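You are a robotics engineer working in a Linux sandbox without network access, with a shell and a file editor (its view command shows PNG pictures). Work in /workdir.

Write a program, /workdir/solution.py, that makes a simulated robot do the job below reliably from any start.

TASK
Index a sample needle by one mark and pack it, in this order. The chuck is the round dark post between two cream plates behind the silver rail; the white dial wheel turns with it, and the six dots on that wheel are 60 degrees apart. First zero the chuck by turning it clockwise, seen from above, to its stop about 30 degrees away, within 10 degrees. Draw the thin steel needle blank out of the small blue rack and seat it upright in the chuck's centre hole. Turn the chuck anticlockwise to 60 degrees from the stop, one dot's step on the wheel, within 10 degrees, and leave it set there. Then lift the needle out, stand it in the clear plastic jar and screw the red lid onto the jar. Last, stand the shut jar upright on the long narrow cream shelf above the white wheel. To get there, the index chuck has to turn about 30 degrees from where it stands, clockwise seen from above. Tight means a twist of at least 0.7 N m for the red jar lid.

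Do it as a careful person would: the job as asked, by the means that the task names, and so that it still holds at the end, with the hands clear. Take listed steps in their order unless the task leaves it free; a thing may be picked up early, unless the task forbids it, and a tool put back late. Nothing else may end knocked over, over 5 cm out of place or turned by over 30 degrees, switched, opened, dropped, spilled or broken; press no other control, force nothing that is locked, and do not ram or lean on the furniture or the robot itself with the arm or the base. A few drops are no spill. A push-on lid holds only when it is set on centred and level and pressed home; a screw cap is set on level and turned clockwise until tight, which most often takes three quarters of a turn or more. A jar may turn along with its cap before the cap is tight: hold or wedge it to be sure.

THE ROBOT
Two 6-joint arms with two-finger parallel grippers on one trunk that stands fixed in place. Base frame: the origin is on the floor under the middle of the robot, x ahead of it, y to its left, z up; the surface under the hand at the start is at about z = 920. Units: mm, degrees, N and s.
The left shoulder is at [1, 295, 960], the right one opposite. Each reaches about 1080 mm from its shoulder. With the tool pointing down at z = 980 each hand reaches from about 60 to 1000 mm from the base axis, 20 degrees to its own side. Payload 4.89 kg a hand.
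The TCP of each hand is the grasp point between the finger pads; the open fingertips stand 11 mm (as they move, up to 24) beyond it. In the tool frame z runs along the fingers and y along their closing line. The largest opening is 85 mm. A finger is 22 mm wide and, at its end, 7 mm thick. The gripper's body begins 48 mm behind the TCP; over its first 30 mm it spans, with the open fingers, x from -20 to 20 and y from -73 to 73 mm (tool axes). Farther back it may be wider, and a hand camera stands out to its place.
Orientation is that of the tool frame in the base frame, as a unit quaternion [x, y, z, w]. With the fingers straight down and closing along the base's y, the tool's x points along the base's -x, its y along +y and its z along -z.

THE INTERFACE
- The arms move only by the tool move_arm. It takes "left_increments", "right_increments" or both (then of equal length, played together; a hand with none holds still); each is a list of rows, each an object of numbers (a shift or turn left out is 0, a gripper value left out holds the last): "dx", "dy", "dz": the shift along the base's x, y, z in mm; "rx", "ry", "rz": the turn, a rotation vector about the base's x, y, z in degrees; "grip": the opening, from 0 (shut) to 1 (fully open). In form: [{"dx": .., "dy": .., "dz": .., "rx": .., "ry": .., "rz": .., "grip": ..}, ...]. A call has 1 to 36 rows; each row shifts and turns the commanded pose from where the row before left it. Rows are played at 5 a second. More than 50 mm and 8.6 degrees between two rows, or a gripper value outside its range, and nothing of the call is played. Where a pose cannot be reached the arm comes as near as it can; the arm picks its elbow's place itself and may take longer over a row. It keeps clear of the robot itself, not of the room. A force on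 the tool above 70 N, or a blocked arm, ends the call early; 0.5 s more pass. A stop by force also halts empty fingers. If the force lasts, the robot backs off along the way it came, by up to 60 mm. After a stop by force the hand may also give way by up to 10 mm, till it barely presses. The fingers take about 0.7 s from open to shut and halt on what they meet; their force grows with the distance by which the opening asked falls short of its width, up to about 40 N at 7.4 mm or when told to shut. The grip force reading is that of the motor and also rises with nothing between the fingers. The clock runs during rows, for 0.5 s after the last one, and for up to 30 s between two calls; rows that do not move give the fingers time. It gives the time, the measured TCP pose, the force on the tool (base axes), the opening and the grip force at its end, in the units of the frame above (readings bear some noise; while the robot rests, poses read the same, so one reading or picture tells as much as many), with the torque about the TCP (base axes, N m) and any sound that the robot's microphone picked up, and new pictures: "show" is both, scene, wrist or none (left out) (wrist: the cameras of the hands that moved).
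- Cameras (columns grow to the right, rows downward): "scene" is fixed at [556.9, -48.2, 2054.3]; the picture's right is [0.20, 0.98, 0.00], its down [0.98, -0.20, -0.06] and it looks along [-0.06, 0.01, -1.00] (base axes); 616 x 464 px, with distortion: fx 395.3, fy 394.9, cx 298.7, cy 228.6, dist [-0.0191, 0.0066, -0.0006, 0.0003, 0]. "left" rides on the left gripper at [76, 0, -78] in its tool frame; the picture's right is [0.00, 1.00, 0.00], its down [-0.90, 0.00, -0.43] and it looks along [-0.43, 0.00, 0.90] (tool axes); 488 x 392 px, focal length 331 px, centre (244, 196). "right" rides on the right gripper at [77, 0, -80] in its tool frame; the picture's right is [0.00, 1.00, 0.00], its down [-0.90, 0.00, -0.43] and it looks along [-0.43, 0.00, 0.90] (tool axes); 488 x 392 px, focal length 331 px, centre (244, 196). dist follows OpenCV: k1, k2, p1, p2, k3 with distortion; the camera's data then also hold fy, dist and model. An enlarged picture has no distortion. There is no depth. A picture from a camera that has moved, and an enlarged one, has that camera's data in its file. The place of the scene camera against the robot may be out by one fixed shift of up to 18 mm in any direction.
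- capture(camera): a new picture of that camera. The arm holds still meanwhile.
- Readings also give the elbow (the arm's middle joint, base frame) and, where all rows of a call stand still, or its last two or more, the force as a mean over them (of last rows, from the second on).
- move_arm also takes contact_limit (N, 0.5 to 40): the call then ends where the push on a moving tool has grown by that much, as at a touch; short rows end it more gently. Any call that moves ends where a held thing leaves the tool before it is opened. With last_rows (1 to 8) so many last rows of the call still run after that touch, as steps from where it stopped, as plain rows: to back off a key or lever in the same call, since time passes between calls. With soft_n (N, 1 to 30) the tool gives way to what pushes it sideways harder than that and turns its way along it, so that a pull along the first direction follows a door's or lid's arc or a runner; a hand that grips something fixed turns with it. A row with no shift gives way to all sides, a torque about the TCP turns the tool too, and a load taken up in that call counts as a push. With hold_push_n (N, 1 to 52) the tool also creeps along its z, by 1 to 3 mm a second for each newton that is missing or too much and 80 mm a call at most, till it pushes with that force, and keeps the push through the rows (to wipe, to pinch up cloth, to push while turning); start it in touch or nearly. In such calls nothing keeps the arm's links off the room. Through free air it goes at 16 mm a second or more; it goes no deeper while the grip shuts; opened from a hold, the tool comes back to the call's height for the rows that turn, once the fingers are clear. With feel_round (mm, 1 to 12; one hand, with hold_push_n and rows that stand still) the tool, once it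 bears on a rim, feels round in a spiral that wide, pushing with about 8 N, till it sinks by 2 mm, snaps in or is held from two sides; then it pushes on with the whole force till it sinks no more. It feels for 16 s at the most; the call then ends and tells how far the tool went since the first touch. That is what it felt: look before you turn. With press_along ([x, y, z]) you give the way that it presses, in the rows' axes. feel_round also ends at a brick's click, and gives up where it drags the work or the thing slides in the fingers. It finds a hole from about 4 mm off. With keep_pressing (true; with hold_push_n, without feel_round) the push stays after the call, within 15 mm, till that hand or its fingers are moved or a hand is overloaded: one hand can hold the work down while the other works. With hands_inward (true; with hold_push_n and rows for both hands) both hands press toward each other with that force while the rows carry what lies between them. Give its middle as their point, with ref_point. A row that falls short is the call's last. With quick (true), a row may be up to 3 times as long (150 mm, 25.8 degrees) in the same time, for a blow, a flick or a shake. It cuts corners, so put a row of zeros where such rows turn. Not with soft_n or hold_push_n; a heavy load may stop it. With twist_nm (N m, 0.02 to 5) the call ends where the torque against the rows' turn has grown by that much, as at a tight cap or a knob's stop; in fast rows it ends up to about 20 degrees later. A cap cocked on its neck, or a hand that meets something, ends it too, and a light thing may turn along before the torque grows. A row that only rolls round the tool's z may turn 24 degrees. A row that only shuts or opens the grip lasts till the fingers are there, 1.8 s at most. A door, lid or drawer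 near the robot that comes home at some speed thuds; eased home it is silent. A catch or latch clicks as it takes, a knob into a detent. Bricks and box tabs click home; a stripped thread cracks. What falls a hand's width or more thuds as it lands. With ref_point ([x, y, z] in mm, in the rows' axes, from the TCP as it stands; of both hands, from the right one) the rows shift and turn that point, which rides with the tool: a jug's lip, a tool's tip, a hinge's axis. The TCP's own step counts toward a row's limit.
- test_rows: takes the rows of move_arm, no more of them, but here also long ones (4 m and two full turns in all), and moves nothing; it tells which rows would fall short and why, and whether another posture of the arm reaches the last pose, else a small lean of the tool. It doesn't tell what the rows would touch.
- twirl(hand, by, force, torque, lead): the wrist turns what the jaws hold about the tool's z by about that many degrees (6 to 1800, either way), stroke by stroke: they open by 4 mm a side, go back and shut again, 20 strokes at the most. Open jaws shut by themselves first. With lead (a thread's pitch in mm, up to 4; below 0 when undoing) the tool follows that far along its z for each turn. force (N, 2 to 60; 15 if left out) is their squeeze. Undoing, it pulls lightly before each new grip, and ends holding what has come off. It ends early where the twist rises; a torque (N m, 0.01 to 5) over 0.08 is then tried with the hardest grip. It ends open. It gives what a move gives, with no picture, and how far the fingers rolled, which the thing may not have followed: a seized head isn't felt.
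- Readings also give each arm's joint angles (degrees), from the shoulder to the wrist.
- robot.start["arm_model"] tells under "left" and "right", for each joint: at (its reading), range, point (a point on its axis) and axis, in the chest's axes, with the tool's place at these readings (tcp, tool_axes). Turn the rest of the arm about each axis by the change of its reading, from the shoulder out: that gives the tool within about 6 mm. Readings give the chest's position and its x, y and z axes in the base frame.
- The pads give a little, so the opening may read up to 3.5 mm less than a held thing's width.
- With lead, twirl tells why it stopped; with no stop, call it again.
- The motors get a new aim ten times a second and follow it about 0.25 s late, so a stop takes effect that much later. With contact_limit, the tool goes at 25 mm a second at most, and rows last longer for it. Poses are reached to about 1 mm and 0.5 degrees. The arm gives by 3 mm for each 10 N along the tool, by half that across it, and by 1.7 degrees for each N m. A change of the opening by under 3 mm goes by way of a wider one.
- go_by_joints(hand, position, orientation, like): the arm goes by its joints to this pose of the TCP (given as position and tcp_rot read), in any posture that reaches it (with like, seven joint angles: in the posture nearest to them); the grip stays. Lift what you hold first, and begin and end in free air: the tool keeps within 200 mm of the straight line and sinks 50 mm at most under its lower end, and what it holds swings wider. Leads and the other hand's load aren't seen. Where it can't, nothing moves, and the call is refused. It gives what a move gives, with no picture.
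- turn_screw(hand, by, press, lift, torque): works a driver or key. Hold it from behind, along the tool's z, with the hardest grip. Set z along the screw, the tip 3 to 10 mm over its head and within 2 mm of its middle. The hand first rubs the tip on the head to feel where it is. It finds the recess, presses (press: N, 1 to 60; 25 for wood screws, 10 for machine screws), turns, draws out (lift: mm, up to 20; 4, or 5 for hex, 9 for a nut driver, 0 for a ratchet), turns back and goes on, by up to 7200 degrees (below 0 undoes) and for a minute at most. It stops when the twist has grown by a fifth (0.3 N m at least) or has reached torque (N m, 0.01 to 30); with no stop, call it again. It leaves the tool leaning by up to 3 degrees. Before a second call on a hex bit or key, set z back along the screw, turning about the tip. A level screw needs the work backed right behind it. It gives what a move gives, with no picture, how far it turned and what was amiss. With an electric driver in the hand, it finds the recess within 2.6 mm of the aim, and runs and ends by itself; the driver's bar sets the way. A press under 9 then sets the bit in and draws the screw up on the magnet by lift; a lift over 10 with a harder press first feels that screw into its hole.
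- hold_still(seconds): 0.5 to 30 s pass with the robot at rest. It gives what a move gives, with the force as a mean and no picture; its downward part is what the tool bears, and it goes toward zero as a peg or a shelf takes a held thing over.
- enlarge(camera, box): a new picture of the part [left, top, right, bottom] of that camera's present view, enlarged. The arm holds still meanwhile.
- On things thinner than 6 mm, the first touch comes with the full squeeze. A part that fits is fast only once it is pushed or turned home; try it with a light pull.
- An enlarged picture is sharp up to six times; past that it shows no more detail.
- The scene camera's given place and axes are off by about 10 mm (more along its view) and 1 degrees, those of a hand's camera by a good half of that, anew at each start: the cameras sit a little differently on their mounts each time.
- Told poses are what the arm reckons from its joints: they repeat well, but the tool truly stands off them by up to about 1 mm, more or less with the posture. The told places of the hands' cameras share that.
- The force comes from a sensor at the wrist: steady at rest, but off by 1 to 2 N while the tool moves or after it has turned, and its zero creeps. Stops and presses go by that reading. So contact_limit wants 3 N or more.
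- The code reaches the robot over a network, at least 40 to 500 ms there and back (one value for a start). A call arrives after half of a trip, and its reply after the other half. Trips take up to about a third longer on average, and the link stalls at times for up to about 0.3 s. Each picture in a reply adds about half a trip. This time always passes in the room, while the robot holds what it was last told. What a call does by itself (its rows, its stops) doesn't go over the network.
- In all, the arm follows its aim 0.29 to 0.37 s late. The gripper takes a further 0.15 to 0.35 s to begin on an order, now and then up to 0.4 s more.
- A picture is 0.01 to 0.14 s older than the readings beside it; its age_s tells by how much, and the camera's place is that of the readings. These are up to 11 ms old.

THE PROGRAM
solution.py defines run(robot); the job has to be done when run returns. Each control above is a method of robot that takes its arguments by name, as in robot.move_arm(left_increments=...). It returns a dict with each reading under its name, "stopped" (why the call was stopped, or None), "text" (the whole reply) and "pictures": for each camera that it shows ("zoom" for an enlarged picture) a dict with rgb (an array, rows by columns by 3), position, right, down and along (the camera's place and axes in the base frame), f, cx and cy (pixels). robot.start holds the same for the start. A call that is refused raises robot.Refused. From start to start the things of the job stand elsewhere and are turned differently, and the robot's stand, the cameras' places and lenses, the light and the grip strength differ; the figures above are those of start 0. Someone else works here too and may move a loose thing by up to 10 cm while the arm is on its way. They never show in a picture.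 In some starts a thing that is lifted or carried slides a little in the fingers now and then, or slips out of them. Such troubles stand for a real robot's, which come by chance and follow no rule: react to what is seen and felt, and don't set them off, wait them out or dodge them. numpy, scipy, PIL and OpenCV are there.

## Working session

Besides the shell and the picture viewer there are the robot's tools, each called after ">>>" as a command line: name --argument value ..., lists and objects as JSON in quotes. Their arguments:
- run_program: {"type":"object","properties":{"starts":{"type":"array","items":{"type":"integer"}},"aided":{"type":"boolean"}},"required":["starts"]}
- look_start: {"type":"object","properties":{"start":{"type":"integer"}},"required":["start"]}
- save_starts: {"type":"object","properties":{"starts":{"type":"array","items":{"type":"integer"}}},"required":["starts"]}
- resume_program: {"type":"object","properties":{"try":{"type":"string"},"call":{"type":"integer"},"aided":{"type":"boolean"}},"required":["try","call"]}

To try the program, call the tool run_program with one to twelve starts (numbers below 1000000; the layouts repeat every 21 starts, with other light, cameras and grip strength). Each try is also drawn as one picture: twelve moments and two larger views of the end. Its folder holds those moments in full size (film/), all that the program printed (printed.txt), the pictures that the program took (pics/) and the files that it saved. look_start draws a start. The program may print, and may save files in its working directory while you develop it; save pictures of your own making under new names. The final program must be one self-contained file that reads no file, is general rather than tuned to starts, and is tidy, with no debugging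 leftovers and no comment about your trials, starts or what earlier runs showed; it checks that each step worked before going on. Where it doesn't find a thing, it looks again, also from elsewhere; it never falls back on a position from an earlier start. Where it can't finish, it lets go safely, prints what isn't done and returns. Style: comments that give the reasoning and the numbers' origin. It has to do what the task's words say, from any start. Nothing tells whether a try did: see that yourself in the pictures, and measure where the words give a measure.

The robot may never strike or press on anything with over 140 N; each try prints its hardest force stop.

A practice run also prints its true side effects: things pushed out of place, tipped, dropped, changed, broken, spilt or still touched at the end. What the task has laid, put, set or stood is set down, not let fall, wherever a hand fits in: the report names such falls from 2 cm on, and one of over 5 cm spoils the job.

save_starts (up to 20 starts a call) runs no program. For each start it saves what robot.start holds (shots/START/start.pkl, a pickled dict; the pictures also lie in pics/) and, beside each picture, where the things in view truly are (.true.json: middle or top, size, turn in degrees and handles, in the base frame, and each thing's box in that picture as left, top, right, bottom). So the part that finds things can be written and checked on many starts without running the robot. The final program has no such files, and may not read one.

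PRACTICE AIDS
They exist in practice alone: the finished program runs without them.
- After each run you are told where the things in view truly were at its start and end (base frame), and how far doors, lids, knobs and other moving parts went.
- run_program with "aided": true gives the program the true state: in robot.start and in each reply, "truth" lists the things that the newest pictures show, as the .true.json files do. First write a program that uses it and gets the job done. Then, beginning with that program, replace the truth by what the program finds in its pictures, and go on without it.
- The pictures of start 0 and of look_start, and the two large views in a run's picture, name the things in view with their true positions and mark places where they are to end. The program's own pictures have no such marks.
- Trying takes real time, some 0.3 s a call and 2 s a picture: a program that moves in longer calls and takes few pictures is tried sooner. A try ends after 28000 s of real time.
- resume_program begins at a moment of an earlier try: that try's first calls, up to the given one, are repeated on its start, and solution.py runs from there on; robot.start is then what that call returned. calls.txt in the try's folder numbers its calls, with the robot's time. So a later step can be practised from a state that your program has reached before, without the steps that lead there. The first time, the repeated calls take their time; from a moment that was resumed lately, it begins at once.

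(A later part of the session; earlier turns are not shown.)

```bash
sed -n 1,480p /workdir/solution.py
```

```text
"""Index a sample needle by one mark and pack it.

The right hand does the work, because only it reaches over the chuck with its fingers straight down.
The left hand holds the jar while the lid is screwed on. Every thing is measured from close by just
before it is gripped, since it may have been moved, and every step is checked by sight or by feel.

Units are mm, degrees, N and N m, in the base frame unless a comment says otherwise.
"""
from contextlib import suppress

import cv2
import numpy as np
from scipy.ndimage import gaussian_filter1d, maximum_filter
from scipy.optimize import least_squares
from scipy.spatial.transform import Rotation

# Sizes of the things, measured in the hand cameras' pictures and by touch.
BENCH = 920.0                      # height of the bench, from the robot's description
CHUCK_TOP, CHUCK_RADIUS = BENCH + 119.0, 29.3
BORE_RADIUS, BORE_DEPTH = 2.75, 40.0
SCREW_CIRCLE, SCREW_RADIUS = 18.0, 5.0     # three screws on the chuck's top show how it is turned
PLATE_TOP, PLATE_OFFSET = BENCH + 126.0, 57.0
RAIL_TOP, RAIL_WIDTH = BENCH + 45.0, 60.0
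CHAIN_FRONT, BENCH_FRONT = 58.0, 315.0     # the bench is free between these distances from the rail's middle
BENCH_SIDE = 280.0                 # and so far along the rail to each side of the chuck
SHELF_TOP = BENCH + 158.0          # the shelf is 400 by 80
NEEDLE_LENGTH, NEEDLE_RADIUS = 120.0, 1.5
RACK_SIZE = np.array([100.0, 40.0, 45.0])
RACK_HOLES, RACK_DEPTH = (-36.0, -12.0, 12.0, 36.0), 39.0
JAR_RADIUS, JAR_HEIGHT, JAR_FLOOR = 30.0, 148.0, 4.0
RING_RADIUS, RING_THICKNESS, RING_HEIGHT = 25.5, 2.0, 131.5     # the red ring round the jar's neck
LID_RADIUS, LID_THICKNESS = 25.5, 15.0
LID_HEIGHT = 144.0                 # middle of the tight lid over the jar's foot

TIGHT = 0.7                        # the twist that the task asks for
TRIES = 12                         # for each step

NEEDLE_CLARITY = 0.2               # trace_needle gives a needle 0.3 or more, and bare surfaces under 0.15
NEEDLE_DARKNESS = 0.5              # darkest_line_in gives a needle about 1, and an empty jar 0.4 at most
SCREW_CLARITY = 0.08               # read_screws gives the true screws about 0.2 or more

# The robot, from its description, and the places that it works from.
LEFT_SHOULDER, RIGHT_SHOULDER = np.array([0.0, 295.0, 960.0]), np.array([0.0, -295.0, 960.0])
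FULL_OPENING, CHUCK_OPENING, LID_OPENING, NEEDLE_OPENING = 85.0, 68.0, 72.0, 24.0
MOST_ROWS = 36
WRIST = 242.0                      # how far the wrist's middle joint lies behind the TCP
FINGERTIP = 24.0                   # how far the shut fingertips stand beyond the TCP
DEEP_HOLD, TOP_HOLD = 28.0, 14.0   # length of needle between the pads; the deep jar allows only the lesser
LID_HOLD, JAR_HOLD, SHELVING_HOLD = 25.0, 96.0, 110.0      # heights of the TCP over the gripped thing's foot
TRAVEL = BENCH + 310.0             # at this height of the TCP a held needle clears the jar by 32 mm
HANDOVER = np.array([440.0, -45.0, BENCH + 250.0])     # both hands reach this, and are clear of the jar there
LEFT_ASIDE = -45.0                 # shoulder angle at which the left arm is off the bench
MACHINE_LOOKOUTS = ((590.0, -50.0, 1280.0), (640.0, -80.0, 1300.0), (520.0, 0.0, 1280.0), (520.0, -150.0, 1300.0))
BENCH_LOOKOUTS = ((370.0, 0.0, 1310.0), (370.0, -180.0, 1310.0), (370.0, 170.0, 1310.0), (450.0, -60.0, 1270.0))

X, Y, Z = np.eye(3)


class Trouble(Exception):
    """A step did not go as it should."""


# ---------------------------------------------------------------- geometry

def unit(vector):
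    return vector / np.linalg.norm(vector)


def turn(axis, degrees):
    return Rotation.from_rotvec(np.asarray(axis) * degrees, degrees=True).as_matrix()


def swing(start, end):
    """The smallest rotation that takes one direction to another."""
    return Rotation.align_vectors([unit(end)], [unit(start)])[0].as_matrix()


def angle_of(rotation):
    return np.degrees(Rotation.from_matrix(rotation).magnitude())


def heading(degrees):
    """Level unit vector(s), anticlockwise from the base's x."""
    angle = np.radians(degrees)
    return np.stack([np.cos(angle), np.sin(angle), np.zeros_like(angle)], axis=-1)


def bearing(vector):
    return np.degrees(np.arctan2(vector[1], vector[0]))


def wrap(degrees, period=360.0):
    return (degrees + period / 2) % period - period / 2


def handy(yaw):
    """Of a line's two bearings, the one that keeps the right wrist near the middle of its range."""
    return wrap(yaw - 15, 180) + 15


def at_height(point, z):
    return np.array([point[0], point[1], z])


def apart(a, b):
    """Distance seen from above."""
    return np.hypot(a[0] - b[0], a[1] - b[1])


def tool(yaw=0.0, lean=0.0, roll=0.0):
    """Tool axes: fingers down, then leaned to point toward `yaw`. With no roll the camera trails."""
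    return turn(Z, yaw) @ turn(Y, -lean) @ np.diag([-1.0, 1.0, -1.0]) @ turn(Z, roll)


def sideways_tool(point):
    """Axes of the left hand as it reaches for a point from the side: nearly level, camera on top."""
    return tool(bearing(point - LEFT_SHOULDER) - 8, 83, 180)


def level_grid(middle, reach, step, yaw=0.0):
    """A square of points in a level plane; the first index runs along `yaw`, the second to its left."""
    span = np.arange(-reach, reach + step / 2, step)
    return middle + span[:, None, None] * heading(yaw) + span[None, :, None] * heading(yaw + 90.0)


# ---------------------------------------------------------------- pictures

class View:
    """A hand camera's picture. `mount` corrects the told camera: a shift and a turn in its own axes."""

    def __init__(self, picture, mount=(0.0,) * 6):
        told = np.column_stack([picture[name] for name in ("right", "down", "along")])
        self.picture = picture
        self.origin = picture["position"] + told @ mount[:3]
        self.axes = told @ turn(mount[3:], 1.0)
        self.focal, self.centre = picture["f"], np.array([picture["cx"], picture["cy"]])

    def project(self, points):
        local = (points - self.origin) @ self.axes
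        return self.centre + self.focal * local[..., :2] / np.maximum(local[..., 2:], 1e-3)

    def on_level(self, pixel, z):
        """The point at height z that a pixel shows."""
        ray = self.axes @ np.append((pixel - self.centre) / self.focal, 1.0)
        return self.origin + ray * (z - self.origin[2]) / ray[2]

    def pixel_size(self, point):
        return np.linalg.norm(point - self.origin) / self.focal

    def sample(self, image, points, outside=0.0):
        """The image's values at a two-way array of points. Pixel middles lie at half numbers."""
        pixels = np.clip(self.project(points) - 0.5, -9, 9999).astype(np.float32)
        return cv2.remap(image, pixels, None, cv2.INTER_LINEAR, borderValue=outside)

    def colours(self):
        return cv2.split(cv2.GaussianBlur(np.asarray(self.picture["rgb"], np.float32), (0, 0), 0.7))

    def shade(self):
        """Log brightness, so that contrasts don't depend on the light; the 12 tames grain in the dark."""
        return np.log(sum(self.colours()) / 3 + 12)

    def paleness(self):
        """0 for the dark bench, which fills most of any picture, and 1 for the brightest things."""
        grey = sum(self.colours()) / 3
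        dark, bright = np.percentile(grey, [40, 96])
        return np.clip((grey - dark) / max(bright - dark, 30), 0, 1).astype(np.float32)

    def redness(self):
        red, green, blue = self.colours()
        return np.clip((red - np.maximum(green, blue)) / (red + 30) / 0.3, 0, 1)

    def blueness(self):
        red, green, blue = self.colours()
        return (blue - (2 * red + green) / 3) / (blue + 30)


def band_mean(image, step, inner, outer):
    """For each cell of a plan, the mean between two radii round it."""
    size = int(outer / step) + 1
    radius = np.hypot(*np.mgrid[-size:size + 1, -size:size + 1]) * step
    kernel = ((radius >= inner) & (radius <= outer)).astype(np.float32)
    return cv2.filter2D(image, -1, kernel / kernel.sum())


def patch_mean(image, step, offset, size):
    """For each cell of a plan, the mean over a rectangle that lies `offset` from it."""
    blurred = cv2.blur(image, tuple(int(side / step) | 1 for side in size[::-1]))
    return np.roll(blurred, [-round(part / step) for part in offset], (0, 1))


def peak(score):
    return np.unravel_index(np.argmax(score), score.shape)


def peaks(score, spacing, count):
    cells = np.argwhere(score == maximum_filter(score, spacing))
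    return [tuple(cell) for cell in cells[np.argsort(-score[tuple(cells.T)])[:count]]]


def falling_edge(view, image, middle, inner, outer):
    """On 72 spokes from `middle`: where the image falls most steeply, and by how much."""
    radii = np.linspace(inner, outer, 61)
    spokes = middle + heading(np.arange(0.0, 360, 5))[:, None] * radii[:, None]
    fall = -gaussian_filter1d(view.sample(image, spokes, np.nan), 2.0, axis=1, order=1, mode="nearest")
    fall = np.nan_to_num(fall)
    return spokes[np.arange(72), fall.argmax(axis=1)], fall.max(axis=1)


def find_shelf(view):
    """Middle of the shelf's top and the machine's yaw: a pale 400 by 80 strip with dark round it."""
    pale, step, best = view.paleness(), 2.0, (0.45, None)
    for yaw in np.arange(-20.0, 20.5, 1.0):
        grid = level_grid(view.on_level(view.centre, SHELF_TOP), 420, step, yaw)
        plan = view.sample(pale, grid)
        # The far edge is sharp. The near one runs into the shelf's front face, so that band lies farther off.
        score = (0.6 * patch_mean(plan, step, (0, 0), (76, 390)) + 0.4 * patch_mean(plan, step, (34, 0), (10, 390))
                 - 0.5 * patch_mean(plan, step, (46, 0), (10, 390)) - 0.3 * patch_mean(plan, step, (-74, 0), (10, 390))
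                 - 0.1 * sum(patch_mean(plan, step, (0, end), (70, 12)) for end in (-212, 212)))
        if score.max() > best[0]:
            best = score.max(), (grid[peak(score)], yaw)
    return best[1]


def find_plate_pairs(view, yaw):
    """Likely places of the chuck, best first: between two pale bars 70 long that end side by side."""
    step = 2.0
    grid = level_grid(view.on_level(view.centre, PLATE_TOP), 400, step, yaw)
    plan = view.sample(view.paleness(), grid)
    bars = [patch_mean(plan, step, (0, side * PLATE_OFFSET), (66, 10))
            - 0.4 * patch_mean(plan, step, (46, side * PLATE_OFFSET), (14, 10))
            - 0.4 * patch_mean(plan, step, (0, side * (PLATE_OFFSET + 36)), (66, 10))
            - 0.3 * patch_mean(plan, step, (-45, 0), (14, 40)) for side in (-1, 1)]
    return [at_height(grid[cell], CHUCK_TOP) for cell in peaks(np.minimum(*bars), 31, 3)]


def find_rail(view, chuck, yaw):
    """Middle of the silver rail in front of the chuck. From over the chuck only its back edge is in view."""
    line = at_height(chuck, RAIL_TOP) - np.arange(55.0, 130.0)[:, None] * heading(yaw)
    across = np.arange(-30.0, 31.0, 5.0)[:, None] * heading(yaw + 90)
    pale = view.sample(view.paleness(), line[:, None] + across).mean(axis=1)
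    return line[np.argmax(gaussian_filter1d(pale, 2.0, order=1))] - RAIL_WIDTH / 2 * heading(yaw)


def read_screws(view, bore):
    """The screws' bearing from the bore (it repeats every 120), and how well the weakest stands out."""
    bearings, spokes, shade = np.arange(360.0), heading(np.arange(0.0, 360, 15)), view.shade()
    heads = (bore + SCREW_CIRCLE * heading(bearings))[:, None]
    inside, outside, beyond = (view.sample(shade, heads + spokes * (SCREW_RADIUS + gap), np.nan)
                               for gap in (-0.8, 0.8, 2.4))
    # A head has an edge all round it and plain metal beyond; the root keeps one glint from counting much.
    edge = np.nan_to_num(np.sqrt(abs(inside - outside)) - np.sqrt(abs(outside - beyond))).mean(axis=1)
    edge = gaussian_filter1d(edge, 2.0, mode="wrap").reshape(3, 120)
    best = edge.sum(axis=0).argmax()
    return float(best), edge[:, best].min()


def find_bore(view, near, reach):
    """The chuck's hole: a black spot with three screws round it."""
    step, shade = 0.4, view.shade()
    grid = level_grid(near, reach + 6, step)
    plan = view.sample(shade, grid, float(np.median(shade)))
    spot = band_mean(plan, step, BORE_RADIUS + 0.8, BORE_RADIUS + 2.4) - band_mean(plan, step, 0, BORE_RADIUS - 0.5)
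    best = (SCREW_CLARITY, None)
    for cell in peaks(spot, 15, 12):
        rim, _ = falling_edge(view, -shade, grid[cell], 1.2, 4.4)
        fit = least_squares(lambda p: np.hypot(*(rim[:, :2] - p[:2]).T) - p[2], [*grid[cell][:2], BORE_RADIUS],
                            loss="cauchy", f_scale=0.15)
        if abs(fit.x[2] - BORE_RADIUS) > 0.7 or np.median(abs(fit.fun)) > 0.25:
            continue
        # Until the camera is calibrated, the chuck may seem some 10 mm nearer or farther than it is.
        bore = at_height(fit.x, near[2])
        clarity = max(read_screws(view, view.on_level(view.project(bore), near[2] + rise))[1] for rise in (-8, 0, 8))
        if clarity > best[0]:
            best = clarity, bore
    return best[1]


def fit_mount(sights):
    """The camera's true seat on the hand, and the bore, from (picture, pixel of the bore) pairs.

    Each term is divided by its expected error: the mount's as the robot's description gives it,
    1 mm for the chuck's height and 0.3 mm for the told pose of the hand.
    """
    def misfit(guess):
        mount, bore = guess[:6], guess[6:]
        terms = [mount[:3] / 4.0, mount[3:] / 0.4, [bore[2] - CHUCK_TOP]]
        for picture, pixel in sights:
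            view = View(picture, mount)
            terms.append((view.project(bore) - pixel) * view.pixel_size(bore) / 0.3)
        return np.concatenate(terms)

    picture, pixel = sights[-1]
    fit = least_squares(misfit, np.append(np.zeros(6), View(picture).on_level(pixel, CHUCK_TOP)))
    return fit.x[:6], fit.x[6:], 0.3 * abs(fit.fun[7:]).max()


def find_red_round(view, near, reach, radius, thickness, hollow):
    """Middle of a level red disc or ring whose middle is at the height of `near`."""
    step, red = 1.0, view.redness()
    grid = level_grid(near, reach + radius + 12, step)
    plan = view.sample(red, grid)
    if hollow:
        score = band_mean(plan, step, radius - 3, radius) - np.maximum(
            band_mean(plan, step, radius - 9, radius - 5), band_mean(plan, step, radius + 2, radius + 6))
    else:
        score = band_mean(plan, step, 0, radius) - band_mean(plan, step, radius + 3, radius + 10)
    for cell in peaks(score, 21, 3):
        if score[cell] < (0.2 if hollow else 0.45):
            break
        # Seen at a slant, the side adds to the outline.
        slant = (apart(view.origin, grid[cell]) + radius) / (view.origin[2] - near[2])
        rim, fall = falling_edge(view, red, grid[cell], radius - 5, radius + 4 + thickness * max(slant, 0.5))
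        rim = rim[fall > 0.2 * np.percentile(fall, 80)]

        def misfit(guess):
            # The outline is that of the upper or the lower edge, each as the camera sees it on this level.
            gaps = []
            for rise in (-thickness / 2, thickness / 2):
                scale = 1 / (1 - rise / (view.origin[2] - near[2]))
                seen = view.origin[:2] + (guess[:2] - view.origin[:2]) * scale
                gaps.append(np.hypot(*(rim[:, :2] - seen).T) - guess[2] * scale)
            return np.minimum(*gaps)

        fit = least_squares(misfit, [*grid[cell][:2], radius], loss="cauchy", f_scale=0.4)
        # Fingers may hide a third of the outline, and blur spreads the red outward by up to three pixels.
        if np.sum(abs(fit.fun) < 1.0) >= 40 and -2.0 < fit.x[2] - radius < 1.0 + 3 * view.pixel_size(grid[cell]):
            return at_height(fit.x, near[2])
    return None


def find_open_jar(view, near, reach):
    """The jar's foot. The clear plastic hardly shows, so it is found by the red ring on its neck."""
    ring = find_red_round(view, at_height(near, BENCH + RING_HEIGHT), reach, RING_RADIUS, RING_THICKNESS, True)
    return None if ring is None else at_height(ring, BENCH)


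def find_shut_jar(view, near, reach):
    lid = find_red_round(view, at_height(near, BENCH + LID_HEIGHT), reach, LID_RADIUS, LID_THICKNESS, False)
    return None if lid is None else at_height(lid, BENCH)


def find_lid(view, near, reach):
    lid = find_red_round(view, at_height(near, BENCH + LID_THICKNESS / 2), reach, LID_RADIUS, LID_THICKNESS, False)
    return None if lid is None else at_height(lid, BENCH)


def find_lying_jar(view, near, reach):
    """(x, y, bearing of the lid) of the shut jar on its side: a red bar across the end of a pale one."""
    step, red, shade = 3.0, view.redness(), view.shade()
    grid = level_grid(at_height(near, BENCH + JAR_RADIUS), reach + 70, step)
    best = (0.25, None)
    for cell in peaks(band_mean(view.sample(red, grid), step, 0, 20), 21, 3):
        for yaw in np.arange(-180.0, 180, 2.5):
            around = level_grid(grid[cell] - 66 * heading(yaw), 120, step, yaw)
            reds, shades = view.sample(red, around), view.sample(shade, around, float(np.median(shade)))
            lid = patch_mean(reds, step, (69, 0), (12, 45)) - patch_mean(reds, step, (0, 0), (80, 50))
            # Both of the body's long sides must stand out from what lies beside them.
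            sides = [patch_mean(np.tanh(3 * (shades - np.roll(shades, -side * 4, 1))), step, (-15, side * 24), (100, 6))
                     for side in (-1, 1)]
            score = np.maximum(lid, 0) * sum(sides) / 2
            if score.max() > best[0]:
                best = score.max(), np.array([*around[peak(score)][:2], yaw])
    return best[1]


def find_rack(view, near, reach):
    """(x, y, yaw) of the rack: a box of its size is fitted to the outline of a blue patch."""
    blue = cv2.morphologyEx((view.blueness() > 0.27).astype(np.uint8), cv2.MORPH_CLOSE, np.ones((5, 5)))
    # Opening takes off the needle, which mirrors the rack's blue.
    blue = cv2.morphologyEx(blue, cv2.MORPH_OPEN, cv2.getStructuringElement(cv2.MORPH_ELLIPSE, (7, 7)))
    corners = np.array([[x, y, z] for x in (-0.5, 0.5) for y in (-0.5, 0.5) for z in (0, 1)]) * RACK_SIZE
    ways = heading(np.arange(0.0, 360, 7.5))[:, :2].T
    outlines = cv2.findContours(blue, cv2.RETR_EXTERNAL, cv2.CHAIN_APPROX_NONE)[0]
    for outline in sorted(outlines, key=cv2.contourArea, reverse=True)[:4]:
        pixels = outline[:, 0] + 0.5
        first = view.on_level(pixels.mean(axis=0), BENCH + RACK_SIZE[2] / 2)
        if apart(first, near) > reach:
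            continue
        extent = (pixels @ ways).max(axis=0) + 0.5

        def misfit(pose):
            seen = view.project(at_height(pose, BENCH) + corners @ turn(Z, pose[2]).T)
            return ((seen @ ways).max(axis=0) - extent) * view.pixel_size(first)

        fit = min((least_squares(misfit, [*first[:2], yaw], loss="soft_l1") for yaw in (-60, 0, 60)),
                  key=lambda result: result.cost)
        if np.mean(abs(fit.fun)) < 2.5:
            return np.array([*fit.x[:2], wrap(fit.x[2], 180)])
    return None


def trace_needle(view, start, end, start_play, end_play):
    """Look for the needle near a line, as two edges 3 mm apart that keep straight.

    Gives the two ends, shifted across the line of sight onto the needle, and how well it stands out.
    Bare steel mirrors its surroundings, so edges of either sign count.
    """
    step, rows = 0.1, 60
    across = unit(np.cross(end - start, start - view.origin))
    half = int((max(start_play, end_play) + 4) / step)
    along = np.linspace(0, 1, rows)
    strip = start + along[:, None, None] * (end - start) + (np.arange(-half, half + 1) * step)[:, None] * across
    slope = gaussian_filter1d(view.sample(view.shade(), strip, np.nan), 1.2, axis=1, order=1)
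    edge = np.sqrt(abs(np.nan_to_num(slope)) / step)
    width = round(NEEDLE_RADIUS / step)
    pair = np.minimum(np.roll(edge, width, axis=1), np.roll(edge, -width, axis=1))
    firsts, lasts = (np.arange(-int(play / step), int(play / step) + 1) for play in (start_play, end_play))
    cells = np.rint(firsts[:, None, None] * (1 - along) + lasts[:, None] * along).astype(int) + half
    score = np.minimum(pair, 0.9)[np.arange(rows), cells].mean(axis=2)
    i, j = peak(score)
    return start + firsts[i] * step * across, end + lasts[j] * step * across, score[i, j] - np.median(score)


def trace_standing_needle(view, hole):
    """The rack's holes are wide enough to let the needle lean by some 6 degrees."""
    return trace_needle(view, hole + 4 * Z, hole + 68 * Z, 5.0, 13.0)


def find_tip(view, pinch, tip):
    """Pixel of the held needle's lower end, seen against the plain rail. It is expected near `tip`."""
    way = unit(tip - pinch)
    start, end, clarity = trace_needle(view, pinch + 25 * way, tip - 15 * way, 2.0, 4.0)
    if clarity < NEEDLE_CLARITY:
        return None
    across = unit(np.cross(end - start, start - view.origin))
    line = end + np.arange(-15.0, 55.0, 0.2)[:, None] * unit(end - start)
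    shade = view.sample(view.shade(), line[:, None] + np.array([-3.5, -0.3, 0.3, 3.5])[:, None] * across, np.nan)
    darker = np.nan_to_num(np.exp(shade) @ [1, -1, -1, 1])
    # The needle is darker than its sides only in front of the rail, so the end of that stretch is sought.
    gain = np.cumsum(darker - darker.max() / 2)
    return view.project(line[np.argmax(gain - np.minimum.accumulate(gain))])


def darkest_line_in(view, jar):
    """How much darker than the jar's pale inner wall anything thin is that shows through its mouth."""
    rays = level_grid(jar + NEEDLE_LENGTH * Z, 45, 0.4) - view.origin

    def from_axis(height):
        to_axis = jar + height * Z - view.origin
        return np.linalg.norm(rays * to_axis[2] / rays[..., 2:] - to_axis, axis=2)

    wall = (from_axis(RING_HEIGHT) < RING_RADIUS - 4.5) & (from_axis(0) > JAR_RADIUS - 3)
    plan = view.sample(view.shade(), view.origin + rays)
    # The label is dimmed to the wall's shade, or its letters would count.
    darker = cv2.morphologyEx(np.minimum(plan, np.median(plan[wall])), cv2.MORPH_BLACKHAT, np.ones((15, 15)))
    return np.sort(darker[wall])[-40]


def find_bright_rods(view, near, reach):
    """(x, y, yaw) of the thin bright lines that could be a lying needle, the likeliest first."""
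    shade = view.shade()
    grid = level_grid(at_height(near, BENCH + NEEDLE_RADIUS), reach + NEEDLE_LENGTH / 2, 1.0)
    ridges = cv2.morphologyEx(view.sample(shade, grid, 9.0), cv2.MORPH_TOPHAT, np.ones((7, 7))) > 0.3
    pieces = cv2.HoughLinesP(ridges.astype(np.uint8), 1, np.radians(0.5), 40, minLineLength=45, maxLineGap=5)
    along, offsets, rods = np.arange(-170.0, 171.0), np.arange(-5.0, 5.1, 0.5), []
    for column, row, last_column, last_row in [] if pieces is None else pieces.reshape(-1, 4):
        start, end = grid[row, column], grid[last_row, last_column]
        for _ in range(3):
            # Follow the piece as far as it outshines both of its sides, and centre it on that stretch.
            line = (start + end) / 2 + along[:, None] * unit(end - start)
            across = np.cross(Z, unit(end - start))
            strip = view.sample(shade, line[:, None] + offsets[:, None] * across, np.nan)
            shine = np.maximum(np.nan_to_num(strip - strip[:, [0, -1]].max(axis=1, keepdims=True)), 0)
            gain = np.cumsum(np.minimum(shine[:, 7:14].max(axis=1), 0.6) - 0.25)
            first, last = gain[:170].argmin(), 171 + gain[171:].argmax()
            weights = shine[first:last + 1].sum(axis=1) + 1e-3
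            drift = np.polyfit(along[first:last + 1], shine[first:last + 1] @ offsets / weights, 1, w=weights)
            start, end = (line[place] + np.polyval(drift, along[place]) * across for place in (first, last))
        # Part of it may be hidden, and a raised end makes it seem longer or shorter.
        if 0.6 < (last - first) / NEEDLE_LENGTH < 1.2 and gain[last] - gain[first] > 0.2 * (last - first):
            rods.append((gain[last] - gain[first], np.array([*(start + end)[:2] / 2, wrap(bearing(end - start), 180)])))
    return [rod for _, rod in sorted(rods, key=lambda entry: -entry[0])]


# ---------------------------------------------------------------- the hands

class Link:
    """The robot and its newest readings."""

    def __init__(self, robot):
```

```bash
awk 'length>120 {print FILENAME": "FNR": "length}' /workdir/solution.py; sed -n 480,960p /workdir/solution.py
```

```text
/workdir/solution.py: 867: 121
    def __init__(self, robot):
        self.robot, self.readings = robot, robot.start
        self.hands = Hand(self, "left"), Hand(self, "right")

    def call(self, control, **arguments):
        try:
            reply = getattr(self.robot, control)(**arguments)
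        except self.robot.Refused as refusal:
            raise Trouble(f"the robot refused {control}: {refusal}") from None
        if "left_position" in reply:
            self.readings = reply
        return reply


def steps(shift, rotation, pace):
    """Equal rows for a shift and a turn, of at most `pace` mm and 7.5 degrees."""
    spin = Rotation.from_matrix(rotation).as_rotvec(degrees=True)
    count = int(max(np.linalg.norm(shift) / pace, np.linalg.norm(spin) / 7.5)) + 1
    return [np.append(shift, spin) / count] * count


class Hand:
    def __init__(self, link, side):
        self.link, self.side = link, side
        self.mount = np.zeros(6)
        self.load = None           # width of the thing that the hand carries
        self.picked_at = None      # the pose at which it was picked up
        self.has_dropped = False
        picture = link.robot.start["pictures"][side]
        self.camera = dict(picture, position=self.to_tool(picture["position"]),
                           **{name: picture[name] @ self.axes for name in ("right", "down", "along")})

    def read(self, name):
        return np.array(self.link.readings[f"{self.side}_{name}"], float)

    @property
    def position(self):
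        return self.read("position")

    @property
    def axes(self):
        return Rotation.from_quat(self.read("tcp_rot")).as_matrix()

    def to_tool(self, point):
        return (point - self.position) @ self.axes

    def to_base(self, point):
        return self.position + self.axes @ point

    def play(self, rows, opening=None, **options):
        """Play rows of shift and turn, then one at rest for the arm's lag. True if they were stopped."""
        rows = [dict(zip(("dx", "dy", "dz", "rx", "ry", "rz"), map(float, row))) for row in [*rows, [0]]]
        if opening is not None:
            rows[0]["grip"] = opening / FULL_OPENING
        for first in range(0, len(rows), MOST_ROWS):
            reply = self.link.call("move_arm", **{f"{self.side}_increments": rows[first:first + MOST_ROWS]}, **options)
            for hand in self.link.hands:
                hand.check_load()
            if reply["stopped"] is not None:
                return True
        return False

    def check_load(self):
        if self.load is not None and self.read("opening") < 0.6 * self.load:
            self.has_dropped = True
            self.release(self.read("opening") + 7)      # meanwhile the thing comes to rest
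            raise Trouble(f"what the {self.side} hand held has slipped out")

    def go(self, position, axes=None, pace=35.0, draw=None, **options):
        """Move straight to a pose and make sure of being there. `draw` is a slow shift that comes first."""
        axes = self.axes if axes is None else axes
        # The nearer the wrist comes to the shoulder, the farther the elbow swings out.
        # At 280 mm the right one can touch the control panel that hangs beside it.
        if self.side == "right" and apart(position - WRIST * axes[:, 2], RIGHT_SHOULDER) < 292:
            raise Trouble(f"the right elbow has no room with the hand at {position.round()}")
        rows, start = ([], self.position) if draw is None else (steps(draw, np.eye(3), 10.0), self.position + draw)
        # An arm that set out bent by a push arrives off by as much. If nothing bears on it, it gets a second move.
        for _ in range(2):
            if self.play(rows + steps(position - start, axes @ self.axes.T, pace), **options):
                raise Trouble(f"the {self.side} hand met something on its way")
            if np.linalg.norm(position - self.position) < 5 and angle_of(axes @ self.axes.T) < 3:
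                return
            if np.linalg.norm(self.read("wrist_force")) > 12:
                break
            rows, start = [], self.position
        raise Trouble(f"the {self.side} hand can't reach {position.round()}")

    def settle(self, point, target):
        """Bring a point of the tool frame plumb over a target. The joints stick within about 0.4 mm."""
        for _ in range(4):
            if apart(self.to_base(point), target) > 0.5:
                self.play([0.8 * at_height(target - self.to_base(point), 0) - 2.5 * Z])

    def feel(self, shift, pace=2.0, force=4.0):
        """Move until something is touched; True if so. At 2 mm a row the arm's lag adds 10 N at most."""
        return self.play(steps(shift, np.eye(3), pace), contact_limit=force)

    def twist(self, degrees, pace, **options):
        """Turn about the vertical, by `pace` degrees a row. True if that was stopped."""
        count = int(abs(degrees) / pace) + 1
        return self.play([[0, 0, 0, 0, 0, degrees / count]] * count, **options)

    def rise(self, height=TRAVEL):
        """Go straight up, and let the fingers point down."""
        if self.position[2] < height - 3:
            self.go(at_height(self.position, height), swing(self.axes[:, 2], -Z) @ self.axes)

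    def back_off(self, distance):
        self.go(self.to_base(-distance * Z), pace=20.0)

    def spans(self, width):
        """Whether the fingers are shut on a thing so wide. The pads give by up to 3.5 mm."""
        return max(width - 5.0, 1.2) < self.read("opening") < width + 2.5

    def grip(self, width, name):
        self.play([[0], [0]], opening=0.0)
        if not self.spans(width):
            self.release(min(width + 14, FULL_OPENING))
            raise Trouble(f"the {self.side} hand missed the {name}")

    def pick(self, width, name):
        self.grip(width, name)
        self.load, self.picked_at = width, (self.position, self.axes)

    def release(self, opening):
        self.load = None
        self.play([[0], [0]], opening=opening)

    def loosen(self):
        """Let go of whatever the fingers are shut on, with little spread."""
        if self.load is not None or (self.read("grip_force") > 10 and self.read("opening") > 1):
            self.release(min(self.read("opening") + 9, FULL_OPENING))

    def look(self):
        return View(self.link.call("capture", camera=self.side)["pictures"][self.side], self.mount)

    def close_up(self, point, size):
        """An enlarged picture, about `size` mm high, round a point."""
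        view = View(dict(self.camera, position=self.to_base(self.camera["position"]),
                         **{name: self.axes @ self.camera[name] for name in ("right", "down", "along")}), self.mount)
        half = view.centre * min(size / view.pixel_size(point) / 2 / view.centre[1], 1.0)
        middle = np.clip(view.project(point), half, 2 * view.centre - half)
        box = [int(round(edge)) for edge in (*(middle - half), *(middle + half))]
        return View(self.link.call("enlarge", camera=self.side, box=box)["pictures"]["zoom"], self.mount)

    def pose_at(self, joints):
        """The tool's pose at these joint angles, by the arm's model."""
        start = self.link.robot.start
        model = start["arm_model"][self.side]
        position, axes = np.array(model["tcp"]), np.transpose(model["tool_axes"])
        for angle, at, point, axis in reversed(list(zip(joints, model["at"], model["point"], model["axis"]))):
            bend = turn(axis, angle - at)
            position, axes = point + bend @ (position - point), bend @ axes
        chest = np.transpose(start["chest axes"])
        return start["chest position"] + chest @ position, chest @ axes

    def take_posture(self, joints):
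        """Move all joints evenly to these angles, so that the whole arm's way is known beforehand."""
        now = self.read("joint angles")
        poses = [self.pose_at(between) for between in np.linspace(now, joints, int(abs(joints - now).max() / 4.5) + 2)]
        rows = [np.append(there - here, Rotation.from_matrix(after @ before.T).as_rotvec(degrees=True))
                for (here, before), (there, after) in zip(poses, poses[1:])]
        if self.play(rows) or abs(self.read("joint angles") - joints).max() > 15:
            raise Trouble(f"the {self.side} arm did not come to its posture")


# ---------------------------------------------------------------- the job

class Job:
    def __init__(self, robot):
        self.left, self.right = Link(robot).hands
        self.chuck = self.shelf = self.rail = self.machine_yaw = None
        self.screws_at_start = self.screws_at_stop = None
        self.seen = {}             # for each finder, where it last found its thing
        self.righting = False      # True while a fallen thing is in the hands the wrong way up
        self.lid_turn = 0.0        # how far the lid has been turned on the jar
        self.pinch = self.tip = None     # two points on the held needle's axis, in the tool frame

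    # ---- the left arm's rest

    def swing_left(self, shoulder):
        """Fold the left arm, with the hand level 380 mm from the shoulder, and turn it to this angle."""
        self.left.take_posture((shoulder, -46, 0, 118, -12, -90, 0))

    def park_left(self):
        """Take the left hand off what it holds and swing the arm off the bench."""
        left = self.left
        if left.load is not None or left.read("grip_force") > 10:
            left.release(FULL_OPENING)
            left.back_off(70)
        if left.position[2] < HANDOVER[2] - 10:
            left.go(at_height(left.position, HANDOVER[2]))
        if left.position[2] < HANDOVER[2] + 50:
            self.swing_left(-bearing(left.position - LEFT_SHOULDER))
        if left.read("joint angles")[0] > LEFT_ASIDE + 10:
            self.swing_left(LEFT_ASIDE)

    # ---- looking

    def find_machine(self):
        """Find shelf, chuck and rail. The bore, seen from several sides, also calibrates the camera."""
        hand = self.right
        for stand in MACHINE_LOOKOUTS:
            hand.go(np.array(stand), tool(0, 28), opening=FULL_OPENING)
            overview = hand.look()
            shelf = find_shelf(overview)
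            if shelf is None:
                continue
            for near in find_plate_pairs(overview, shelf[1]):
                view = hand.close_up(near, 110)
                bore = find_bore(view, near, 35)
                if bore is not None:
                    self.calibrate(view, bore, shelf[1])
                    overview = View(overview.picture, hand.mount)
                    self.shelf, self.machine_yaw = find_shelf(overview) or shelf
                    self.rail = find_rail(hand.look(), self.chuck, self.machine_yaw)
                    return
        raise Trouble("the chuck and the shelf are not to be seen")

    def calibrate(self, view, bore, machine_yaw):
        hand = self.right
        sights = [(view.picture, view.project(bore))]
        # The hand keeps to the chuck's left, away from the tall stack of pallets on its right.
        # The bore shows in all parts of the picture, or a shift along the view could not be told.
        for yaw, lean, offset in ((35, 0, (0, 30, 170)), (0, 0, (10, 85, 105)), (0, 25, (20, 8, 95)),
                                  (-60, 30, (-35, 60, 115)), (-90, 0, (-80, 10, 95)), (-90, 0, (55, 10, 110)),
                                  (0, 0, (0, 8, 110))):
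            hand.go(bore + turn(Z, machine_yaw) @ offset, tool(machine_yaw + yaw, lean), opening=CHUCK_OPENING)
            view = hand.close_up(bore, 80)
            found = find_bore(view, bore, 25)
            if found is not None:
                sights.append((view.picture, view.project(found)))
                hand.mount, bore, _ = fit_mount(sights)
        if len(sights) < 6 or fit_mount(sights)[2] > 1.5:
            hand.mount = np.zeros(6)
            raise Trouble("the views of the chuck don't agree")
        self.chuck = bore

    def search(self, finder, name):
        """Look over the bench from high up, from one place after another."""
        self.right.rise()
        for stand in BENCH_LOOKOUTS:
            self.right.go(np.array(stand), tool())
            found = finder(self.right.look(), stand + 40 * X, 330)
            if found is not None:
                self.seen[finder] = found
                return found
        raise Trouble(f"the {name} is not to be seen")

    def hover_over(self, finder, name, aside=0 * Y):
        """Follow a loose thing at travelling height until it is seen right under the hand."""
        self.right.rise()
        near = self.seen.pop(finder, None)
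        for _ in range(5):
            if near is None:
                near = self.search(finder, name)
            self.right.go(at_height(near, TRAVEL) + aside, tool())
            found = finder(self.right.look(), near, 140)
            if found is not None and apart(found, near) < 12:
                self.seen[finder] = found
                return found
            near = found
        raise Trouble(f"the {name} is not where it was seen")

    def can_find(self, finder):
        try:
            self.hover_over(finder, "thing")
        except Trouble:
            return False
        return True

    def confirm(self, finder, name, height, play=5.0):
        """Measure a thing again from where the hand is now; it must not have moved."""
        near = self.seen[finder]
        found = finder(self.right.close_up(at_height(near, height), 90), near, 15)
        if found is None or apart(found, near) > play:
            raise Trouble(f"the {name} has moved")
        self.seen[finder] = found
        return found

    # ---- room on the bench

    def before_rail(self, point):
        return (self.rail - at_height(point, 0)) @ heading(self.machine_yaw)

    def gap_to_low_things(self, point):
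        """How far a point is beside or above the cable chain in front of the rail, the rack and the lid."""
        height = point[2] - BENCH
        gaps = [max(self.before_rail(point) - CHAIN_FRONT, point[2] - RAIL_TOP)]
        if find_rack in self.seen:
            rack = self.seen[find_rack]
            outside = np.maximum(abs(turn(Z, -rack[2]) @ (point - rack)) - RACK_SIZE / 2, 0)
            gaps.append(max(np.hypot(*outside[:2]), height - RACK_SIZE[2]))
        if find_lid in self.seen:
            gaps.append(max(apart(point, self.seen[find_lid]) - LID_RADIUS, height - LID_THICKNESS))
        return min(gaps)

    def elbow_room(self, position, axes, opening):
        """How far the hand, come straight down to a pose, stays from the things round it; 10 is plenty."""
        # The hand counts as balls in its tool frame: fingertips, their links, knuckles, body and camera.
        balls = [([0, side * y, z], radius) for side in (-1, 1)
                 for y, z, radius in ((opening / 2 + 2, 14, 8), (opening / 2 + 17, -15, 14), (55, -55, 20))]
        balls += [([x, 0, -95], 20) for x in (-40, 45, 85)]
        jar, gaps = self.seen[find_open_jar], [10.0]
        for middle, radius in balls:
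            point = position + axes @ middle
            gaps.append(min(self.gap_to_low_things(point), apart(point, jar) - JAR_RADIUS) - radius)
        return min(gaps)

    def make_room(self, thing, radius):
        """Shift the open jar, if need be, so that the right hand fits round a thing and the left reaches the jar."""
        def gaps(spot):
            return np.array([apart(spot, thing) - radius, self.gap_to_low_things(spot)]) - JAR_RADIUS

        def suits(spot, margin):
            # The hand stands out 50 mm beyond the lid, and neither arm can fold close enough
            # to grip the jar from the side near its own shoulder.
            room = [*gaps(spot), apart(spot, LEFT_SHOULDER), apart(spot, RIGHT_SHOULDER)]
            return np.all(room > np.array([58, 0, 460, 370]) + margin)

        def open_way(spot):
            return all(np.all(gaps(point) > np.minimum(gaps(jar) - 1, 8)) for point in np.linspace(jar, spot, 20))

        jar = self.seen[find_open_jar]
        if suits(jar, 0):
            return
        spots = [spot for spot in sorted(level_grid(jar, 350, 10).reshape(-1, 3), key=lambda spot: apart(spot, jar))
                 if self.before_rail(spot) < BENCH_FRONT - 2 * JAR_RADIUS
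                 and abs((spot - self.rail) @ heading(self.machine_yaw + 90)) < BENCH_SIDE and suits(spot, 12)]
        if not spots:
            raise Trouble("there is no room to work on the jar")
        # The jar skims the bench where it can, and goes over the low things where it must.
        spot = next(filter(open_way, spots), spots[0])
        lift = 6 if open_way(spot) else RACK_SIZE[2] + 12
        hand = self.right
        jar = self.hover_over(find_open_jar, "jar")
        hand.go(jar + (JAR_HEIGHT + 50) * Z, opening=FULL_OPENING)
        jar = self.confirm(find_open_jar, "jar", BENCH + RING_HEIGHT)
        hand.go(jar + (JAR_HEIGHT - 38) * Z, pace=12.0, contact_limit=8)
        hand.pick(2 * JAR_RADIUS, "jar")
        hand.go(at_height(spot, hand.position[2] + lift), pace=10.0, draw=lift * Z)
        hand.feel(-(lift + 12) * Z)
        hand.release(FULL_OPENING)
        self.seen[find_open_jar] = spot
        self.hover_over(find_open_jar, "jar")

    # ---- the chuck

    def chuck_pose(self, yaw, back):
        """The fingertips on the chuck's top 9 mm, or `back` from there.

        Leaning by 32 degrees takes the palm off the seated needle. The fingers close along the gap
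        between the plates, which leaves them room for yaws from -98 to -60.
        """
        axes = tool(self.machine_yaw + yaw, 32)
        return at_height(self.chuck, CHUCK_TOP - 10) - axes @ [4, 0, 20 + back], axes

    def read_chuck(self, yaw):
        """The bearing of the chuck's screws, seen from where a stroke at this yaw sets out."""
        self.right.go(self.chuck + 135 * Z, tool(self.machine_yaw + yaw), pace=25.0, opening=CHUCK_OPENING)
        view = self.right.close_up(self.chuck, 70)
        middles = level_grid(self.chuck, 1.2, 0.6).reshape(-1, 3)
        screws, clarity = max((read_screws(view, middle) for middle in middles), key=lambda reading: reading[1])
        if clarity < SCREW_CLARITY:
            raise Trouble("the screws on the chuck can't be read")
        return screws

    def stroke(self, yaw, degrees):
        """Grip the chuck, turn it and let go. True if it came against a stop."""
        hand = self.right
        hand.go(*self.chuck_pose(yaw, 25), pace=20.0)
        hand.go(*self.chuck_pose(yaw, 0), pace=4.0, contact_limit=6)
        hand.grip(2 * CHUCK_RADIUS, "chuck")
        # The chuck runs free at 0.1 N m.
        stopped = hand.twist(degrees, 2.0, ref_point=(self.chuck - hand.position).tolist(), twist_nm=0.5)
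        hand.release(CHUCK_OPENING)
        hand.back_off(25)
        return stopped

    def zero_chuck(self):
        before = self.read_chuck(-60)
        if self.screws_at_start is None:
            self.screws_at_start = before
        for _ in range(3):
            stopped = self.stroke(-60, -38)
            after = self.read_chuck(-90)
            # It is at the stop if it was halted where the stop should be, or if it will go no farther.
            if stopped and (abs(wrap(after - self.screws_at_start + 30, 120)) < 4 or abs(wrap(after - before, 120)) < 3):
                self.screws_at_stop = after
                return
            before = after
        raise Trouble("the chuck did not come to its stop")

    def index_chuck(self):
        """Turn by 60 degrees, in strokes of about 30, reading the screws after each."""
        for _ in range(6):
            missing = 20 - wrap(self.read_chuck(-94) - self.screws_at_stop - 40, 120)
            if abs(missing) <= 3:
                return
            self.stroke(-94 if missing > 0 else -62, missing / np.ceil(abs(missing) / 34))
        raise Trouble("the chuck does not come to its mark")

    # ---- the needle

    def sight_needle(self, hole, yaws):
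        """Where the needle leaves a hole, and its upward direction. Two views at right angles each give a plane."""
        normals, offsets = [Z], [hole[2]]
        for yaw in yaws:
            self.right.go(hole + 145 * Z, tool(yaw), opening=NEEDLE_OPENING)
            view = self.right.close_up(hole + 45 * Z, 70)
            low, high, clarity = trace_standing_needle(view, hole)
            if clarity < NEEDLE_CLARITY:
                return None
            normals.append(unit(np.cross(high - low, low - view.origin)))
            offsets.append(low @ normals[-1])
        way = unit(np.cross(*normals[1:]))
        return np.linalg.solve(normals, offsets), way * np.sign(way[2])

    def needle_in_rack(self):
        rack = self.hover_over(find_rack, "rack")
        middle = at_height(rack, BENCH + RACK_SIZE[2])
        holes = [middle + along * heading(rack[2]) for along in RACK_HOLES]
        # Seen slantwise across the row, the needle lines up with its own hole only.
        # The grip is made at the second yaw, the one at which the fingers spread past the jar.
        jar = self.seen[find_open_jar]
        to_jar = jar - min(holes, key=lambda hole: apart(hole, jar))
        yaws = sorted([wrap(rack[2], 90) - 45, wrap(rack[2], 90) + 45], key=lambda yaw: abs(heading(yaw) @ to_jar))
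        self.right.go(middle + 145 * Z, tool(yaws[0]), opening=NEEDLE_OPENING)
        view = self.right.close_up(middle + 45 * Z, 130)
        return self.sight_needle(max(holes, key=lambda hole: trace_standing_needle(view, hole)[2]), yaws)

    def needle_in_chuck(self):
        if apart(self.right.position, self.chuck) > 20:
            self.right.rise()
            self.right.go(at_height(self.chuck, TRAVEL), tool(self.machine_yaw))
        return self.sight_needle(at_height(self.chuck, CHUCK_TOP), [self.machine_yaw - 95, self.machine_yaw - 15])

    def needle_is_in_jar(self):
        """The wall hides a needle that leans toward the camera, so the hand looks in from up to three sides."""
        jar = self.hover_over(find_open_jar, "jar")
        for yaw in (-90, 20, 130):
            self.right.go(jar + (JAR_HEIGHT + 70) * Z + 15 * heading(yaw), tool(yaw))
            if darkest_line_in(self.right.close_up(jar + RING_HEIGHT * Z, 65), jar) > NEEDLE_DARKNESS:
                return True
        return False

    def pinch_needle(self, top, way, hold):
        """Come down over the standing needle's top and pinch it."""
        hand = self.right
        hand.go(top + (FINGERTIP - hold) * way, pace=4.0, contact_limit=4)
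        hand.pick(2 * NEEDLE_RADIUS, "needle")
        # The pads centre the needle on their closing line, the tool's y.
        self.pinch, self.tip = (hand.to_tool(top - down * way) * [1, 0, 1] for down in (hold / 2, NEEDLE_LENGTH))

    def draw_needle(self, mouth, way, depth, hold, to):
        """Draw the needle out of a hole along its own line, and take it to travelling height over `to`."""
        hand = self.right
        top = mouth + (NEEDLE_LENGTH - depth) * way
        hand.go(top + (FINGERTIP + 6) * way, swing(hand.axes[:, 2], -way) @ hand.axes, pace=15.0)
        view = hand.close_up(mouth + 45 * way, 55)
        if trace_needle(view, mouth + 4 * way, mouth + 68 * way, 3.0, 3.0)[2] < NEEDLE_CLARITY:
            raise Trouble("the needle has moved")
        self.pinch_needle(top, way, hold)
        hand.go(at_height(to, TRAVEL), draw=(depth + 20) * way)

    def sight_tip(self):
        """The camera's place and its line of sight to the held needle's end, in the tool frame."""
        hand = self.right
        hand.rise()
        # From this height the camera sees the end in front of a spot 60 mm beyond it.
        hand.go(at_height(self.rail, TRAVEL) - 60 * heading(self.machine_yaw), tool(self.machine_yaw))
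        view = hand.close_up(hand.to_base(self.tip - 15 * Z), 65)
        pixel = find_tip(view, hand.to_base(self.pinch), hand.to_base(self.tip))
        if pixel is None:
            raise Trouble("the needle is not to be seen in the hand")
        # What shows is the end's rim on the camera's side, one radius off the axis.
        sight = (view.on_level(pixel, BENCH) - view.origin) @ hand.axes
        return hand.to_tool(view.origin) - NEEDLE_RADIUS * X, sight / sight[2]

    def aim_needle(self, point):
        """The pose at which the held needle hangs plumb with its end at a point."""
```

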